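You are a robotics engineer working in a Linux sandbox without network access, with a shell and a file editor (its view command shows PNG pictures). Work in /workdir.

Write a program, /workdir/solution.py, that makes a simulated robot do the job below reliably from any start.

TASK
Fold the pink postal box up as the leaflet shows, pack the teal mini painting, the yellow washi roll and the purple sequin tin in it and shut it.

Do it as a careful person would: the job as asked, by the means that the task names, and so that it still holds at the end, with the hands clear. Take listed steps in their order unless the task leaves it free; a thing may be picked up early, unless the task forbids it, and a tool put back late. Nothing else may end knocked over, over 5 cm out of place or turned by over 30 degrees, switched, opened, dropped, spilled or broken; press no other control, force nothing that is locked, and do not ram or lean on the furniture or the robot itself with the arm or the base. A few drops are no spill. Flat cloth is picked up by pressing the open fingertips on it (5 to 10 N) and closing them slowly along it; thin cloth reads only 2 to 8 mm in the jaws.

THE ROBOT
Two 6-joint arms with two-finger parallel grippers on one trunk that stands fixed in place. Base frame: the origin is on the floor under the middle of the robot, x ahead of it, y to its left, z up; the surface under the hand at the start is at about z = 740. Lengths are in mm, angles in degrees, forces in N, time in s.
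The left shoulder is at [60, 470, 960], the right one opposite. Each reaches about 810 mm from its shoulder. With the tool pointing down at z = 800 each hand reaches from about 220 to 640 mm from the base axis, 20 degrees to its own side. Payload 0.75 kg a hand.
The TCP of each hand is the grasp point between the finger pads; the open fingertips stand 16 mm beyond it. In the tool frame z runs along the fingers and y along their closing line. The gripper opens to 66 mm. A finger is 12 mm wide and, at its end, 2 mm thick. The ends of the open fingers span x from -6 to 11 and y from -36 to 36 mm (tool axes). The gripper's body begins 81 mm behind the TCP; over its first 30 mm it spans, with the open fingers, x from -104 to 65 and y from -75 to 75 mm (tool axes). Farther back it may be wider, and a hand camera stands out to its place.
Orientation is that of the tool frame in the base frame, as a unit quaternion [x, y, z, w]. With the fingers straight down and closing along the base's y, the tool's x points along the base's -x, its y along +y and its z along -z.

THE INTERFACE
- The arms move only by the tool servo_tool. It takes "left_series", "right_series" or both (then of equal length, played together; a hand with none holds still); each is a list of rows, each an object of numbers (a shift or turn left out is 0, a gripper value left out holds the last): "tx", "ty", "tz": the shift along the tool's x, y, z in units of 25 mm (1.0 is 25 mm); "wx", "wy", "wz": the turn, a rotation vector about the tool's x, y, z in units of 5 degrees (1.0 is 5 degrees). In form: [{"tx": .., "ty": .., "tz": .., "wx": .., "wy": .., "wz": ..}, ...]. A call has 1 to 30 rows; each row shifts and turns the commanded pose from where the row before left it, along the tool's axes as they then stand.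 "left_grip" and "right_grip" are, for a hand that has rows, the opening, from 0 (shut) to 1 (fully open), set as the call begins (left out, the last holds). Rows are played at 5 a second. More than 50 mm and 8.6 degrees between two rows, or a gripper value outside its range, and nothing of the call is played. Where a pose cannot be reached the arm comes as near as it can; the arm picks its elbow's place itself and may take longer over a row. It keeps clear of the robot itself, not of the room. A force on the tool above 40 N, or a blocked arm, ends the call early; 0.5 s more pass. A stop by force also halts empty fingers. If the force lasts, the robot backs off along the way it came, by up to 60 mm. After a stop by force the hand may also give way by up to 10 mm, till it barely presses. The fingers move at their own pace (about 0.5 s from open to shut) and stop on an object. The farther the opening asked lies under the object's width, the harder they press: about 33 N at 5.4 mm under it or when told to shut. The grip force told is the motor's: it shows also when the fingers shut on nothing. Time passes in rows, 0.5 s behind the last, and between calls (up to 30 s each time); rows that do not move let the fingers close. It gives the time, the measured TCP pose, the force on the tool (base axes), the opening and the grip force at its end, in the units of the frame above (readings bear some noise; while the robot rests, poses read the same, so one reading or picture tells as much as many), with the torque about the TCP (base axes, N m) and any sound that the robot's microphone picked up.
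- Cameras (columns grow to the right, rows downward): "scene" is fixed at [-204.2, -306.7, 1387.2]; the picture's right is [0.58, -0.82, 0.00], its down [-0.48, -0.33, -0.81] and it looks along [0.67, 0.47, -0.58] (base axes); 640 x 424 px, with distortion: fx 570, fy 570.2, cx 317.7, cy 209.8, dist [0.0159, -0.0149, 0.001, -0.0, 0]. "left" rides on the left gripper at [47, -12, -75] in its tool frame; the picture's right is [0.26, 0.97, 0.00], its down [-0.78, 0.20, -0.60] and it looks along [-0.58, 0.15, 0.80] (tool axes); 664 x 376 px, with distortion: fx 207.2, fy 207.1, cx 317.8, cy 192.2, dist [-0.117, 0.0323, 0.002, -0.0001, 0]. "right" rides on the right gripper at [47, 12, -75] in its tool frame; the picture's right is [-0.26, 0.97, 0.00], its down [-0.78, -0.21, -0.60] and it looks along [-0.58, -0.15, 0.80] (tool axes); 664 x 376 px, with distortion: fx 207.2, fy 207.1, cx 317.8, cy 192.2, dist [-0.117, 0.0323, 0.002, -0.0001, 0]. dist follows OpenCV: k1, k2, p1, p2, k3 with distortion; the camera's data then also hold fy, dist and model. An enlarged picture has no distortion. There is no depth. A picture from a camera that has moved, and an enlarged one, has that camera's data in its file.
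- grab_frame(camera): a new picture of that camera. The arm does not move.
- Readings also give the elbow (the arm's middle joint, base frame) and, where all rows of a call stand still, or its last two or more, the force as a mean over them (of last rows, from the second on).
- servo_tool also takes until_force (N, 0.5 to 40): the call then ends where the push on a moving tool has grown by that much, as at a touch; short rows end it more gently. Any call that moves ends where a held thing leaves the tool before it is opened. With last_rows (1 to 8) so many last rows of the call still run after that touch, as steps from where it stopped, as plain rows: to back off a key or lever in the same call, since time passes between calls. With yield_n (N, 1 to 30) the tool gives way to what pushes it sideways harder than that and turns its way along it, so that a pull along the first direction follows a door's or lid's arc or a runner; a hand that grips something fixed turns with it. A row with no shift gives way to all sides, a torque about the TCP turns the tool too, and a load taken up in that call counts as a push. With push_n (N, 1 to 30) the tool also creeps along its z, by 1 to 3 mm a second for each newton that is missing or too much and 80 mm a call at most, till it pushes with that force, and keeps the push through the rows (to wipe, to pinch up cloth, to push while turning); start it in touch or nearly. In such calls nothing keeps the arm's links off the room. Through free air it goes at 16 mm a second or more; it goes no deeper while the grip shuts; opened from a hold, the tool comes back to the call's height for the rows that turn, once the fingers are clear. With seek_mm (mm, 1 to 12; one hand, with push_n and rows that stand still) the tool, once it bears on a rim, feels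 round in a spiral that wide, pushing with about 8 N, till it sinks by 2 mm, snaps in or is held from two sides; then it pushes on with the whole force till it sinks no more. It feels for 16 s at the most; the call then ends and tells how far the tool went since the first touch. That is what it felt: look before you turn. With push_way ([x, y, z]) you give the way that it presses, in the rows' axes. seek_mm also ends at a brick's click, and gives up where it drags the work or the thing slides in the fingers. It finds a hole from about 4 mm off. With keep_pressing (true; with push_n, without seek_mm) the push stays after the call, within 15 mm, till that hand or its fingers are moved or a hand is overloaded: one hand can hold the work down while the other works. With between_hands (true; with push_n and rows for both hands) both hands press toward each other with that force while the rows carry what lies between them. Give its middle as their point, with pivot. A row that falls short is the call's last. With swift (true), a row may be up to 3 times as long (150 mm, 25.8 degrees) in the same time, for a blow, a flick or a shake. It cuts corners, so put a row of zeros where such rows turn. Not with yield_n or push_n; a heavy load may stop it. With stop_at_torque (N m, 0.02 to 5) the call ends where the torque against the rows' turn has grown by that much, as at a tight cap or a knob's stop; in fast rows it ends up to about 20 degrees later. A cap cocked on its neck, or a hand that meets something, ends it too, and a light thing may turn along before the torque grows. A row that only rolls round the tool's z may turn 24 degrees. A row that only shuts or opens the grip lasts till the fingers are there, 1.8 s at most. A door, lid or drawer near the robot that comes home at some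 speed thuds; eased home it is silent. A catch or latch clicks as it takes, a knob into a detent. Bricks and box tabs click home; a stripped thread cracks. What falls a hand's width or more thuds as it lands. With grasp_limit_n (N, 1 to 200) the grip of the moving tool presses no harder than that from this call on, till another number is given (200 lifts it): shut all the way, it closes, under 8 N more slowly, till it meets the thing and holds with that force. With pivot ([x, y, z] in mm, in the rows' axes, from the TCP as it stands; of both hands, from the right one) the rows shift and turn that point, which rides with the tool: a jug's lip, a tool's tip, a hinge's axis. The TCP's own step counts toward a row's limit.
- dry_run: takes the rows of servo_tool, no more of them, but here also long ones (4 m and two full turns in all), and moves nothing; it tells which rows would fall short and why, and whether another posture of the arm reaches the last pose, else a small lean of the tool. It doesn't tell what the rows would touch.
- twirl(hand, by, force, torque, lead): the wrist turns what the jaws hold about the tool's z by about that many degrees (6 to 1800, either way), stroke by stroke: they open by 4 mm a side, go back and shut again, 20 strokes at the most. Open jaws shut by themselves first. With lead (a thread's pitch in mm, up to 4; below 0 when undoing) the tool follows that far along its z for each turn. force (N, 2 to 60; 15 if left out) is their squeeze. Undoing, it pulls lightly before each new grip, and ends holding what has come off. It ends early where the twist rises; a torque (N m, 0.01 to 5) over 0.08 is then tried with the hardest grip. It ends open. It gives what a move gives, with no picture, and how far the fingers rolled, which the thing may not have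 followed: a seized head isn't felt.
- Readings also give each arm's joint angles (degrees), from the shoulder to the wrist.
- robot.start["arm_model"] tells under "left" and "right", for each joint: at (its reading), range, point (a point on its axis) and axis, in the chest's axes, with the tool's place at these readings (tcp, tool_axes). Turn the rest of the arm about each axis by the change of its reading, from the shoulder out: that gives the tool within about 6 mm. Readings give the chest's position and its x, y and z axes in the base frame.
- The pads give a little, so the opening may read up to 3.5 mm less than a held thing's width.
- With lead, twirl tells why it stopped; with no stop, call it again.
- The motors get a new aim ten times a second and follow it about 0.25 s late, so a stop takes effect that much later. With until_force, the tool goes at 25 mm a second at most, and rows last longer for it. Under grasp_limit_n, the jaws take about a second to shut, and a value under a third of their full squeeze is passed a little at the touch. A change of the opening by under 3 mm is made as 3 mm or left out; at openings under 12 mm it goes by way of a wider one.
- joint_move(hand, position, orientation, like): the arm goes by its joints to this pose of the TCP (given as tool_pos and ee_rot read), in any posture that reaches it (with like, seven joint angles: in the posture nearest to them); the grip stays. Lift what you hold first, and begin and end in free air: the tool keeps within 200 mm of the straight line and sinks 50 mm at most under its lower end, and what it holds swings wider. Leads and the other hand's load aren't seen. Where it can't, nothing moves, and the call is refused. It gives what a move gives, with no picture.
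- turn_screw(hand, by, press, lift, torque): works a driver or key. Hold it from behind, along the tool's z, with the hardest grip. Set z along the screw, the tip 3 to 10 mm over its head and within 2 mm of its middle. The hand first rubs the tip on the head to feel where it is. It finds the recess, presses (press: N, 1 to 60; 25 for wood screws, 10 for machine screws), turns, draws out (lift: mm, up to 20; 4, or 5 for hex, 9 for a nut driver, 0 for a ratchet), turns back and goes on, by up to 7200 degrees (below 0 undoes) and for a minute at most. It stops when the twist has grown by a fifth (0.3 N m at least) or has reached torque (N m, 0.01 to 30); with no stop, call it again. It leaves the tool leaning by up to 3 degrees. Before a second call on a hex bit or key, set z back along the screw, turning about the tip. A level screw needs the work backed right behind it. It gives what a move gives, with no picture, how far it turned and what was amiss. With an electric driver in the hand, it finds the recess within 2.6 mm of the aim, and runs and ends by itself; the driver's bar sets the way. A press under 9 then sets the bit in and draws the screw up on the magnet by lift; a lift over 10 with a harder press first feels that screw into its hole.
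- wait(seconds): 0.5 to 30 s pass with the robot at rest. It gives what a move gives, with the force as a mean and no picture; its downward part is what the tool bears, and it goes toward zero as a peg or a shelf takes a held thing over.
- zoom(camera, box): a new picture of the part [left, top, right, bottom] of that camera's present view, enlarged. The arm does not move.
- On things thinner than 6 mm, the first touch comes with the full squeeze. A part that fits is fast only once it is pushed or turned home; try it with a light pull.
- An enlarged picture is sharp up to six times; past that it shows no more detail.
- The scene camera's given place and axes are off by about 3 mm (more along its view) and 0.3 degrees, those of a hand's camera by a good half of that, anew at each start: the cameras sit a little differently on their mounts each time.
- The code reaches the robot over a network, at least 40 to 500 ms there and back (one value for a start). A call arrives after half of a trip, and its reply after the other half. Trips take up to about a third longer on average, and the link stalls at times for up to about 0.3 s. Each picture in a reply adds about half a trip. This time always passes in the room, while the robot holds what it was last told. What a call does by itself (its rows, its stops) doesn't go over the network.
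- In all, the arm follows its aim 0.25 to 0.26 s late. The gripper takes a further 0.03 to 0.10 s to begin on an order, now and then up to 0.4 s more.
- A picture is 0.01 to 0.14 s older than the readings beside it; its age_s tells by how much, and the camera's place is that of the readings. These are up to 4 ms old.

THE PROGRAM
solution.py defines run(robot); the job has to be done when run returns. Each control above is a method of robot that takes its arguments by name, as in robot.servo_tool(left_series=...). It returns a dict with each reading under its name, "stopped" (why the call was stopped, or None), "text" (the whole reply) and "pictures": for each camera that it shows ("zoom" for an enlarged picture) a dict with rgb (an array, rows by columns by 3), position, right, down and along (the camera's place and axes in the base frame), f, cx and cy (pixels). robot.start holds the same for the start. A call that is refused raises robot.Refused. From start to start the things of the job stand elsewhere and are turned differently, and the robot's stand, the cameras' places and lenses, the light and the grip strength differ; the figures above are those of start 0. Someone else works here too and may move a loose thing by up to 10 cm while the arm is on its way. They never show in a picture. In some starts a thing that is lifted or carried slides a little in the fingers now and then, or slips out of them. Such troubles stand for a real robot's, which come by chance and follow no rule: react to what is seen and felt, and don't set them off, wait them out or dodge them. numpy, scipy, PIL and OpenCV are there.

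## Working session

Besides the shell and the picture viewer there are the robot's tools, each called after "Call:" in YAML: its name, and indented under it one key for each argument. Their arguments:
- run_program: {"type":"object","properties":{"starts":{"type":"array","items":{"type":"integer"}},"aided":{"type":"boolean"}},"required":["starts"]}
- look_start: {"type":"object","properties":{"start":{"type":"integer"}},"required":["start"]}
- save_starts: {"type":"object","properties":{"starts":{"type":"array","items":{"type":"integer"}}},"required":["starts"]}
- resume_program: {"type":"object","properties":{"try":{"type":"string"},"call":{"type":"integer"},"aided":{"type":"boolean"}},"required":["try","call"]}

Start 0 reads:
clock: 0.0
left_tool_pos: [370.7, 256.6, 1058.3]
left_ee_rot: [0.0, 1.0, 0.003, -0.005]
left_contact_force: [-0.6, 0.1, -0.7]
left_wrist_torque: [-0.03, -0.03, 0.03]
left_width: 65.9
left_grip_force: 0.1
left_joint angles: [34.5, 3.8, 0.0, 85.6, 0.0, 91.3, 34.4]
left_elbow: [126.1, 425.1, 1255.0]
right_tool_pos: [331.2, -125.5, 1026.7]
right_ee_rot: [0.001, 1.0, -0.006, -0.004]
right_contact_force: [0.1, 0.8, 0.4]
right_wrist_torque: [0.04, -0.02, 0.0]
right_width: 65.9
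right_grip_force: 0.2
right_joint angles: [51.8, 16.3, 0.0, 74.6, 0.0, 89.9, 51.9]
right_elbow: [147.0, -359.0, 1230.9]
chest position: [-0.1, -0.0, 960.1]
chest axes: [[1.0, 0.0, 0.0], [0.0, 1.0, 0.0], [0.0, 0.0, 1.0]]
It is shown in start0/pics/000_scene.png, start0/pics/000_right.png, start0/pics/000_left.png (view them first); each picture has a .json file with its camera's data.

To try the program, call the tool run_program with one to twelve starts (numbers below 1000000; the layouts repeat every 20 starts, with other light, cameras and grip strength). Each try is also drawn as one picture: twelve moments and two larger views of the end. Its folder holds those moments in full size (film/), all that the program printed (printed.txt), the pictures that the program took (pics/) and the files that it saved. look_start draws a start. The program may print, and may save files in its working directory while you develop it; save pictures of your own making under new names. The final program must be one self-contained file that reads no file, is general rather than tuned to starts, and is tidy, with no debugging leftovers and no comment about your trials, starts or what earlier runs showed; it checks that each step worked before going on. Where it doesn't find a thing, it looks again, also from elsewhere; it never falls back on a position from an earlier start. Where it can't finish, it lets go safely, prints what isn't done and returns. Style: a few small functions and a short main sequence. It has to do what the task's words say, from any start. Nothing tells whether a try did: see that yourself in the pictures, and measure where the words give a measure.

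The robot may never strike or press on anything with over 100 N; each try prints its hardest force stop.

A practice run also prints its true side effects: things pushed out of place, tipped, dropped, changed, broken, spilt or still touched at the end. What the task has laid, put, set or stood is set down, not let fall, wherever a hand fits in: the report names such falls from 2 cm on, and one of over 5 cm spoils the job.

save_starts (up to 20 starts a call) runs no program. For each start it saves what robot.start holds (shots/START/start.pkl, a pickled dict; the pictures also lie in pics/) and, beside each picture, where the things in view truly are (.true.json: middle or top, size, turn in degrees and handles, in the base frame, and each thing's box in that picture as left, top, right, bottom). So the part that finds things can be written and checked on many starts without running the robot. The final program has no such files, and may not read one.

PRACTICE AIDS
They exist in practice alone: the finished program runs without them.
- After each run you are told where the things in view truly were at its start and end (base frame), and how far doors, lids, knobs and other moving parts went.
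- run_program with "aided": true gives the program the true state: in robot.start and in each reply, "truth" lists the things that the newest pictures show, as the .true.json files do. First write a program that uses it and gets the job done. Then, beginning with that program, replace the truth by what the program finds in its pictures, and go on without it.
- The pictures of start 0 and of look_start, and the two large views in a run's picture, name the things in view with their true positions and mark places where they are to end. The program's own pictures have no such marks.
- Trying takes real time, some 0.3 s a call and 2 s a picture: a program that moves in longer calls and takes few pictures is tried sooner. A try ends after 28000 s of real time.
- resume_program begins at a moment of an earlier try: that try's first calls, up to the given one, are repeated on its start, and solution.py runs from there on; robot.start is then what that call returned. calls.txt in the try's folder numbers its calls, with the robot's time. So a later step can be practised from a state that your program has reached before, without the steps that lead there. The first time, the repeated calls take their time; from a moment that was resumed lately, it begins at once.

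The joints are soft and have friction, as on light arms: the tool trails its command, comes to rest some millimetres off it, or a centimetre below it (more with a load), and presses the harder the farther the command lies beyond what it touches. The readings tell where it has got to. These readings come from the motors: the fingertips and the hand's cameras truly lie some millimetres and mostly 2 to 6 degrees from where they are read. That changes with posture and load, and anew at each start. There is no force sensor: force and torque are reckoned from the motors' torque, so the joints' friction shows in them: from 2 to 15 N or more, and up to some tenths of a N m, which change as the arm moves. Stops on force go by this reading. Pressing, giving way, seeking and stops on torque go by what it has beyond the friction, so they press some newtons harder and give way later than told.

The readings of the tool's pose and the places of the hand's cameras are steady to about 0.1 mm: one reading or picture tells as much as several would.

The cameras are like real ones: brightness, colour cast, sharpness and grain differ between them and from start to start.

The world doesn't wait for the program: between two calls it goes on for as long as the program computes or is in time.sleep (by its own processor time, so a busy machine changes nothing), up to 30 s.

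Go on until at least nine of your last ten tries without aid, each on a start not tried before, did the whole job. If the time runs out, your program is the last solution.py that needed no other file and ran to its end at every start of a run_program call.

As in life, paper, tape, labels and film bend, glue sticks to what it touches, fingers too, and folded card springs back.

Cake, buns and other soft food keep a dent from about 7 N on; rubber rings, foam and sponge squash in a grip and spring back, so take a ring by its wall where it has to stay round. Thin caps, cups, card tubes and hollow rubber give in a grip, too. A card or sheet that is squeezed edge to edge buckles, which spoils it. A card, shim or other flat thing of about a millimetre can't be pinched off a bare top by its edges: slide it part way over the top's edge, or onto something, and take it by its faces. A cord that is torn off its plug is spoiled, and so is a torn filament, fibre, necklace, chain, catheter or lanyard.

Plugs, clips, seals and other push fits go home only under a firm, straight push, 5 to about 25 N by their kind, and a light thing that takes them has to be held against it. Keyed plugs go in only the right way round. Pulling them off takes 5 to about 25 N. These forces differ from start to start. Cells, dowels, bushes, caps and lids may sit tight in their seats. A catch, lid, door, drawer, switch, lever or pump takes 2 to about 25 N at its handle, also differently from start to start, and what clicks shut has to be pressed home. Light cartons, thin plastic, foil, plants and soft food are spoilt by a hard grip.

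```bash
cd /workdir; ls -laR . | head -50; cat start0/pics/*.json; nproc; free -g; python3 -V
```

```text
.:
total 16
drwxr-xr-x  4 agent agent 4096 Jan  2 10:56 .
drwxr-xr-x 22 root  root  4096 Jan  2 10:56 ..
drwxr-xr-x  2 agent agent 4096 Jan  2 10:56 pics
drwxr-xr-x  3 agent agent 4096 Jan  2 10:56 start0

./pics:
total 8
drwxr-xr-x 2 agent agent 4096 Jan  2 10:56 .
drwxr-xr-x 4 agent agent 4096 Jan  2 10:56 ..

./start0:
total 12
drwxr-xr-x 3 agent agent 4096 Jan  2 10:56 .
drwxr-xr-x 4 agent agent 4096 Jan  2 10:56 ..
drwxr-xr-x 2 agent agent 4096 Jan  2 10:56 pics

./start0/pics:
total 1128
drwxr-xr-x 2 agent agent   4096 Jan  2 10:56 .
drwxr-xr-x 3 agent agent   4096 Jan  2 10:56 ..
-rw-r--r-- 1 agent agent    270 Jan  1  1970 000_left.json
-rw-r--r-- 1 agent agent 378407 Jan  1  1970 000_left.png
-rw-r--r-- 1 agent agent    274 Jan  1  1970 000_right.json
-rw-r--r-- 1 agent agent 379480 Jan  1  1970 000_right.png
-rw-r--r-- 1 agent agent    271 Jan  1  1970 000_scene.json
-rw-r--r-- 1 agent agent 371493 Jan  1  1970 000_scene.png
{"position": [323.2, 242.4, 1133.2], "right": [-0.2558, 0.9667, 0.0104], "down": [0.7821, 0.2006, 0.59], "along": [0.5683, 0.159, -0.8073], "f": 207.2, "cx": 317.8, "cy": 192.2, "fy": 207.1, "dist": [-0.117, 0.0323, 0.002, -0.0001, 0], "model": "radial", "age_s": 0.108}{"position": [284.2, -111.6, 1102.8], "right": [0.2572, 0.9663, -0.0129], "down": [0.7802, -0.1997, 0.5928], "along": [0.5702, -0.1625, -0.8052], "f": 207.2, "cx": 317.8, "cy": 192.2, "fy": 207.1, "dist": [-0.117, 0.0323, 0.002, -0.0001, 0], "model": "radial", "age_s": 0.1}{"position": [-204.2, -306.7, 1387.2], "right": [0.5752, -0.818, 0.0], "down": [-0.476, -0.3347, -0.8132], "along": [0.6652, 0.4678, -0.5819], "f": 570.0, "cx": 317.7, "cy": 209.8, "fy": 570.2, "dist":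 [0.0159, -0.0149, 0.001, -0.0, 0], "model": "radial", "age_s": 0.104}2
               total        used        free      shared  buff/cache   available
Mem:               3           0           3           0           0           3
Swap:              0           0           0
Python 3.13.15
```

View /workdir/start0/pics/000_scene.png

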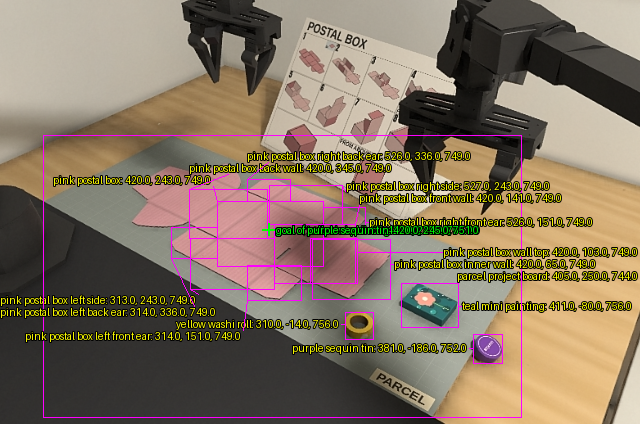

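View /workdir/start0/pics/000_right.png

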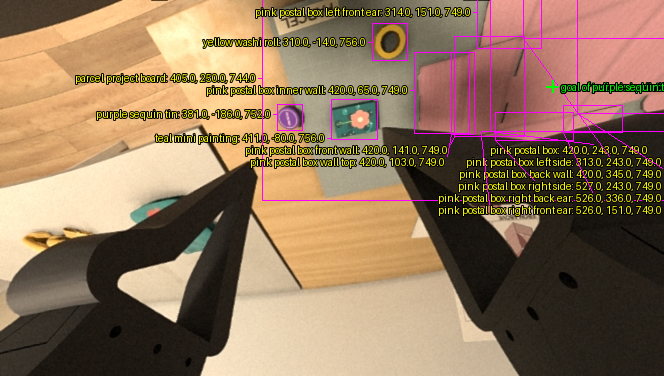

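View /workdir/start0/pics/000_left.png

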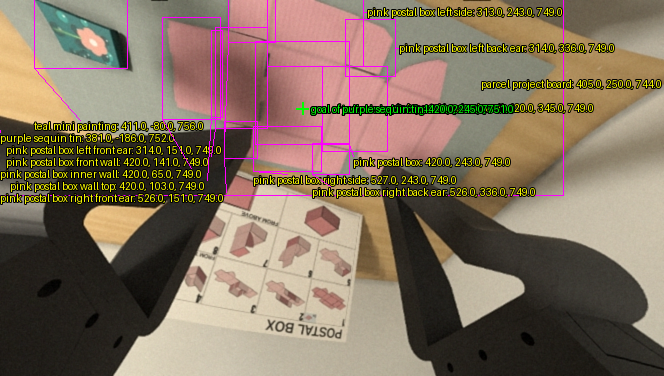

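Call:
save_starts:
  starts: [0,1,2,3,4,5,6,7,8,9,10,11,12,13,14,15,16,17,18,19]

```text
shots/0: start.pkl, pics/000_scene.true.json, pics/000_right.true.json, pics/000_left.true.json
shots/1: start.pkl, pics/000_scene.true.json, pics/000_right.true.json, pics/000_left.true.json
shots/2: start.pkl, pics/000_scene.true.json, pics/000_right.true.json, pics/000_left.true.json
shots/3: start.pkl, pics/000_scene.true.json, pics/000_right.true.json, pics/000_left.true.json
shots/4: start.pkl, pics/000_scene.true.json, pics/000_right.true.json, pics/000_left.true.json
shots/5: start.pkl, pics/000_scene.true.json, pics/000_right.true.json, pics/000_left.true.json
shots/6: start.pkl, pics/000_scene.true.json, pics/000_right.true.json, pics/000_left.true.json
shots/7: start.pkl, pics/000_scene.true.json, pics/000_right.true.json, pics/000_left.true.json
shots/8: start.pkl, pics/000_scene.true.json, pics/000_right.true.json, pics/000_left.true.json
shots/9: start.pkl, pics/000_scene.true.json, pics/000_right.true.json, pics/000_left.true.json
shots/10: start.pkl, pics/000_scene.true.json, pics/000_right.true.json, pics/000_left.true.json
shots/11: start.pkl, pics/000_scene.true.json, pics/000_right.true.json, pics/000_left.true.json
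shots/12: start.pkl, pics/000_scene.true.json, pics/000_right.true.json, pics/000_left.true.json
shots/13: start.pkl, pics/000_scene.true.json, pics/000_right.true.json, pics/000_left.true.json
shots/14: start.pkl, pics/000_scene.true.json, pics/000_right.true.json, pics/000_left.true.json
shots/15: start.pkl, pics/000_scene.true.json, pics/000_right.true.json, pics/000_left.true.json
shots/16: start.pkl, pics/000_scene.true.json, pics/000_right.true.json, pics/000_left.true.json
shots/17: start.pkl, pics/000_scene.true.json, pics/000_right.true.json, pics/000_left.true.json
shots/18: start.pkl, pics/000_scene.true.json, pics/000_right.true.json, pics/000_left.true.json
shots/19: start.pkl, pics/000_scene.true.json, pics/000_right.true.json, pics/000_left.true.json
```

```bash
cd /workdir; ls -R shots | head -40; cat shots/0/*scene*.true.json | head -200
```

```text
shots:
0
1
10
11
12
13
14
15
16
17
18
19
2
3
4
5
6
7
8
9

shots/0:
pics
start.pkl

shots/0/pics:
000_left.json
000_left.png
000_left.true.json
000_right.json
000_right.png
000_right.true.json
000_scene.json
000_scene.png
000_scene.true.json

shots/1:
pics
start.pklcat: 'shots/0/*scene*.true.json': No such file or directory
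```

```bash
cd /workdir; cat shots/0/pics/000_scene.true.json; echo; python3 -c "
import pickle
d=pickle.load(open('shots/0/start.pkl','rb'))
for k,v in d.items():
    if k!='pictures': print(k,':',v)
print({k:{kk:(vv.shape if hasattr(vv,'shape') else vv) for kk,vv in v.items()} for k,v in d['pictures'].items()})
"
```

```text
{"time_s": 0.0, "things": [{"name": "pink postal box", "centre": [420.0, 243.0, 749.0], "size": [143.0, 133.0, 3.0], "yaw": 0.0, "tilt": 0, "foot_top_z": [748.0, 751.0], "box": [217, 201, 323, 266]}, {"name": "teal mini painting", "centre": [411.0, -80.0, 756.0], "size": [50.0, 70.0, 16.0], "yaw": -3.0, "tilt": 0, "foot_top_z": [748.0, 763.0], "box": [401, 283, 458, 327]}, {"name": "pink postal box inside", "top": [420.0, 245.0, 751.0], "size": [116.0, 96.0], "yaw": 0.0}, {"name": "yellow washi roll", "centre": [310.0, -14.0, 756.0], "size": [42.0, 42.0, 16.0], "yaw": -49.0, "tilt": 0, "foot_top_z": [748.0, 763.0], "box": [345, 312, 373, 339]}, {"name": "purple sequin tin", "centre": [381.0, -186.0, 752.0], "size": [39.0, 39.0, 16.0], "yaw": -7.0, "tilt": 14, "foot_top_z": [739.0, 765.0], "box": [473, 334, 502, 363]}, {"name": "pink postal box left side", "centre": [313.0, 243.0, 749.0], "moves": "turns", "axis": [0.0, 1.0, 0.0], "pivot": [349.0, 243.0, 749.0], "now": -0.0, "shut_open": [90.0, 0.0], "box": [190, 238, 274, 289]}, {"name": "parcel project board", "centre": [405.0, 250.0, 744.0], "size": [840.0, 340.0, 8.0], "yaw": -90.0, "tilt": 0, "foot_top_z": [740.0, 748.0], "box": [43, 135, 521, 417]}, {"name": "pink postal box left back ear", "centre": [314.0, 336.0, 749.0], "handles": [[327.0, 359.0, 749.0]], "moves": "turns", "axis": [1.0, 0.0, 0.0], "pivot": [313.0, 307.0, 749.0], "now": 0.0, "shut_open": [90.0, 0.0], "box": [171, 227, 217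, 258]}, {"name": "pink postal box back wall", "centre": [420.0, 345.0, 749.0], "moves": "turns", "axis": [1.0, 0.0, 0.0], "pivot": [420.0, 310.0, 749.0], "now": -0.0, "shut_open": [90.0, 0.0], "box": [189, 189, 267, 238]}, {"name": "pink postal box left front ear", "centre": [314.0, 151.0, 749.0], "handles": [[327.0, 128.0, 749.0]], "moves": "turns", "axis": [-1.0, 0.0, 0.0], "pivot": [313.0, 180.0, 749.0], "now": -0.0, "shut_open": [90.0, 0.0], "box": [247, 265, 301, 300]}, {"name": "pink postal box front wall", "centre": [420.0, 141.0, 749.0], "moves": "turns", "axis": [-1.0, 0.0, 0.0], "pivot": [420.0, 177.0, 749.0], "now": -0.0, "shut_open": [90.0, 0.0], "box": [274, 224, 355, 283]}, {"name": "pink postal box inner wall", "centre": [420.0, 65.0, 749.0], "handles": [[420.0, 39.0, 749.0]], "moves": "turns", "axis": [-1.0, 0.0, 0.0], "pivot": [420.0, 100.0, 749.0], "now": 0.0, "shut_open": [90.0, 0.0], "box": [312, 239, 390, 299]}, {"name": "pink postal box right side", "centre": [527.0, 243.0, 749.0], "moves": "turns", "axis": [0.0, -1.0, 0.0], "pivot": [492.0, 243.0, 749.0], "now": -0.0, "shut_open": [90.0, 0.0], "box": [269, 185, 342, 224]}, {"name": "pink postal box wall top", "centre": [420.0, 103.0, 749.0], "moves": "turns", "axis": [-1.0, 0.0, 0.0], "pivot": [420.0, 107.0, 749.0], "now": 0.0, "shut_open": [90.0, 0.0], "box": [310, 238, 357, 283]}, {"name": "pink postal box right back ear", "centre": [526.0, 336.0, 749.0], "handles": [[522.0, 359.0, 749.0]], "moves": "turns", "axis": [1.0, 0.0, 0.0], "pivot": [527.0, 307.0, 749.0], "now": 0.0, "shut_open": [90.0, 0.0], "box": [247, 179, 290, 201]}, {"name": "pink postal box right front ear", "centre": [526.0, 151.0, 749.0], "handles": [[522.0, 128.0, 749.0]], "moves": "turns", "axis": [-1.0, 0.0, 0.0], "pivot": [527.0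, 180.0, 749.0], "now": -0.0, "shut_open": [90.0, 0.0], "box": [323, 207, 365, 234]}]}
stopped : None
text : clock: 0.0
left_tool_pos: [370.7, 256.6, 1058.3]
left_ee_rot: [0.0, 1.0, 0.003, -0.005]
left_contact_force: [-0.6, 0.1, -0.7]
left_wrist_torque: [-0.03, -0.03, 0.03]
left_width: 65.9
left_grip_force: 0.1
left_joint angles: [34.5, 3.8, 0.0, 85.6, 0.0, 91.3, 34.4]
left_elbow: [126.1, 425.1, 1255.0]
right_tool_pos: [331.2, -125.5, 1026.7]
right_ee_rot: [0.001, 1.0, -0.006, -0.004]
right_contact_force: [0.1, 0.8, 0.4]
right_wrist_torque: [0.04, -0.02, 0.0]
right_width: 65.9
right_grip_force: 0.2
right_joint angles: [51.8, 16.3, 0.0, 74.6, 0.0, 89.9, 51.9]
right_elbow: [147.0, -359.0, 1230.9]
chest position: [-0.1, -0.0, 960.1]
chest axes: [[1.0, 0.0, 0.0], [0.0, 1.0, 0.0], [0.0, 0.0, 1.0]]
clock : 0.0
left_tool_pos : [370.7, 256.6, 1058.3]
left_ee_rot : [0.0, 1.0, 0.003, -0.005]
left_contact_force : [-0.6, 0.1, -0.7]
left_wrist_torque : [-0.03, -0.03, 0.03]
left_width : 65.9
left_grip_force : 0.1
left_joint angles : [34.5, 3.8, 0.0, 85.6, 0.0, 91.3, 34.4]
left_elbow : [126.1, 425.1, 1255.0]
right_tool_pos : [331.2, -125.5, 1026.7]
right_ee_rot : [0.001, 1.0, -0.006, -0.004]
right_contact_force : [0.1, 0.8, 0.4]
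right_wrist_torque : [0.04, -0.02, 0.0]
right_width : 65.9
right_grip_force : 0.2
right_joint angles : [51.8, 16.3, 0.0, 74.6, 0.0, 89.9, 51.9]
right_elbow : [147.0, -359.0, 1230.9]
chest position : [-0.1, -0.0, 960.1]
chest axes : [[1.0, 0.0, 0.0], [0.0, 1.0, 0.0], [0.0, 0.0, 1.0]]
arm_model : {'left': {'at': [34.49, 3.84, 0.0, 85.65, 0.0, 91.26, 34.43], 'range': [[-175.0, 175.0], [-104.0, 70.0], [0.0, 0.0], [2.0, 178.0], [-175.0, 175.0], [-105.0, 126.0], [-175.0, 175.0]], 'point': [[60.0, 470.0, -48.0], [60.0, 470.0, 0.0], [60.0, 470.0, 0.0], [125.5, 425.0, 295.3], [290.4, 311.7, 297.1], [372.8, 255.1, 298.0], [371.7, 255.9, 193.3]], 'axis': [[0.0, 0.0, -1.0], [0.5662, 0.8242, 0.0], [0.0, 0.0, 0.0], [0.5662, 0.8242, 0.0], [-0.8242, 0.5662, -0.0089], [0.5662, 0.8242, 0.0], [0.0108, -0.0074, 0.9999]], 'slides': [False, False, False, False, False, False, False], 'tcp': [370.7, 256.6, 98.3], 'tool_axes': [[-1.0, 0.0002, 0.01], [0.0003, 1.0, 0.0074], [-0.01, 0.0074, -0.9999]]}, 'right': {'at': [51.82, 16.3, 0.0, 74.59, -0.05, 89.9, 51.86], 'range': [[-175.0, 175.0], [-104.0, 70.0], [0.0, 0.0], [2.0, 178.0], [-175.0, 175.0], [-105.0, 126.0], [-175.0, 175.0]], 'point': [[60.0, -470.0, -48.1], [60.0, -470.0, 0.0], [60.0, -470.0, 0.0], [147.4, -358.9, 271.2], [271.0, -201.7, 268.1], [332.8, -123.1, 266.5], [331.9, -124.3, 161.8]], 'axis': [[0.0, 0.0, 1.0], [-0.7861, 0.6181, 0.0], [0.0, 0.0, 0.0], [-0.7861, 0.6181, 0.0], [0.618, 0.786, -0.0156], [-0.7861, 0.6181, -0.0008], [-0.008, -0.0115, -0.9999]], 'slides': [False, False, False, False, False, False, False], 'tcp': [331.3, -125.4, 66.8], 'tool_axes': [[-1.0, 0.0014, 0.0072], [0.0013, 0.9999, -0.0115], [-0.0072, -0.0115, -0.9999]]}}
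{'scene': {'position': (3,), 'right': (3,), 'down': (3,), 'along': (3,), 'f': 570.0, 'cx': 317.7, 'cy': 209.8, 'fy': 570.2, 'dist': (5,), 'model': 'radial', 'age_s': 0.104, 'rgb': (424, 640, 3)}, 'right': {'position': (3,), 'right': (3,), 'down': (3,), 'along': (3,), 'f': 207.2, 'cx': 317.8, 'cy': 192.2, 'fy': 207.1, 'dist': (5,), 'model': 'radial', 'age_s': 0.1, 'rgb': (376, 664, 3)}, 'left': {'position': (3,), 'right': (3,), 'down': (3,), 'along': (3,), 'f': 207.2, 'cx': 317.8, 'cy': 192.2, 'fy': 207.1, 'dist': (5,), 'model': 'radial', 'age_s': 0.108, 'rgb': (376, 664, 3)}}
```

```bash
cd /workdir; python3 -c "
import cv2,numpy as np
for g in range(0,20,10):
    ims=[cv2.imread(f'shots/{i}/pics/000_scene.png') for i in range(g,g+10)]
    ims+= [np.zeros_like(ims[0])]*2
    for i,im in enumerate(ims): cv2.putText(im,str(g+i),(10,30),0,1,(0,0,255),2)
    m=np.vstack([np.hstack(ims[r*3:r*3+3]) for r in range(4)])
    cv2.imwrite(f'/tmp/m{g}.png',m)
"
```

```text
(no output)
```

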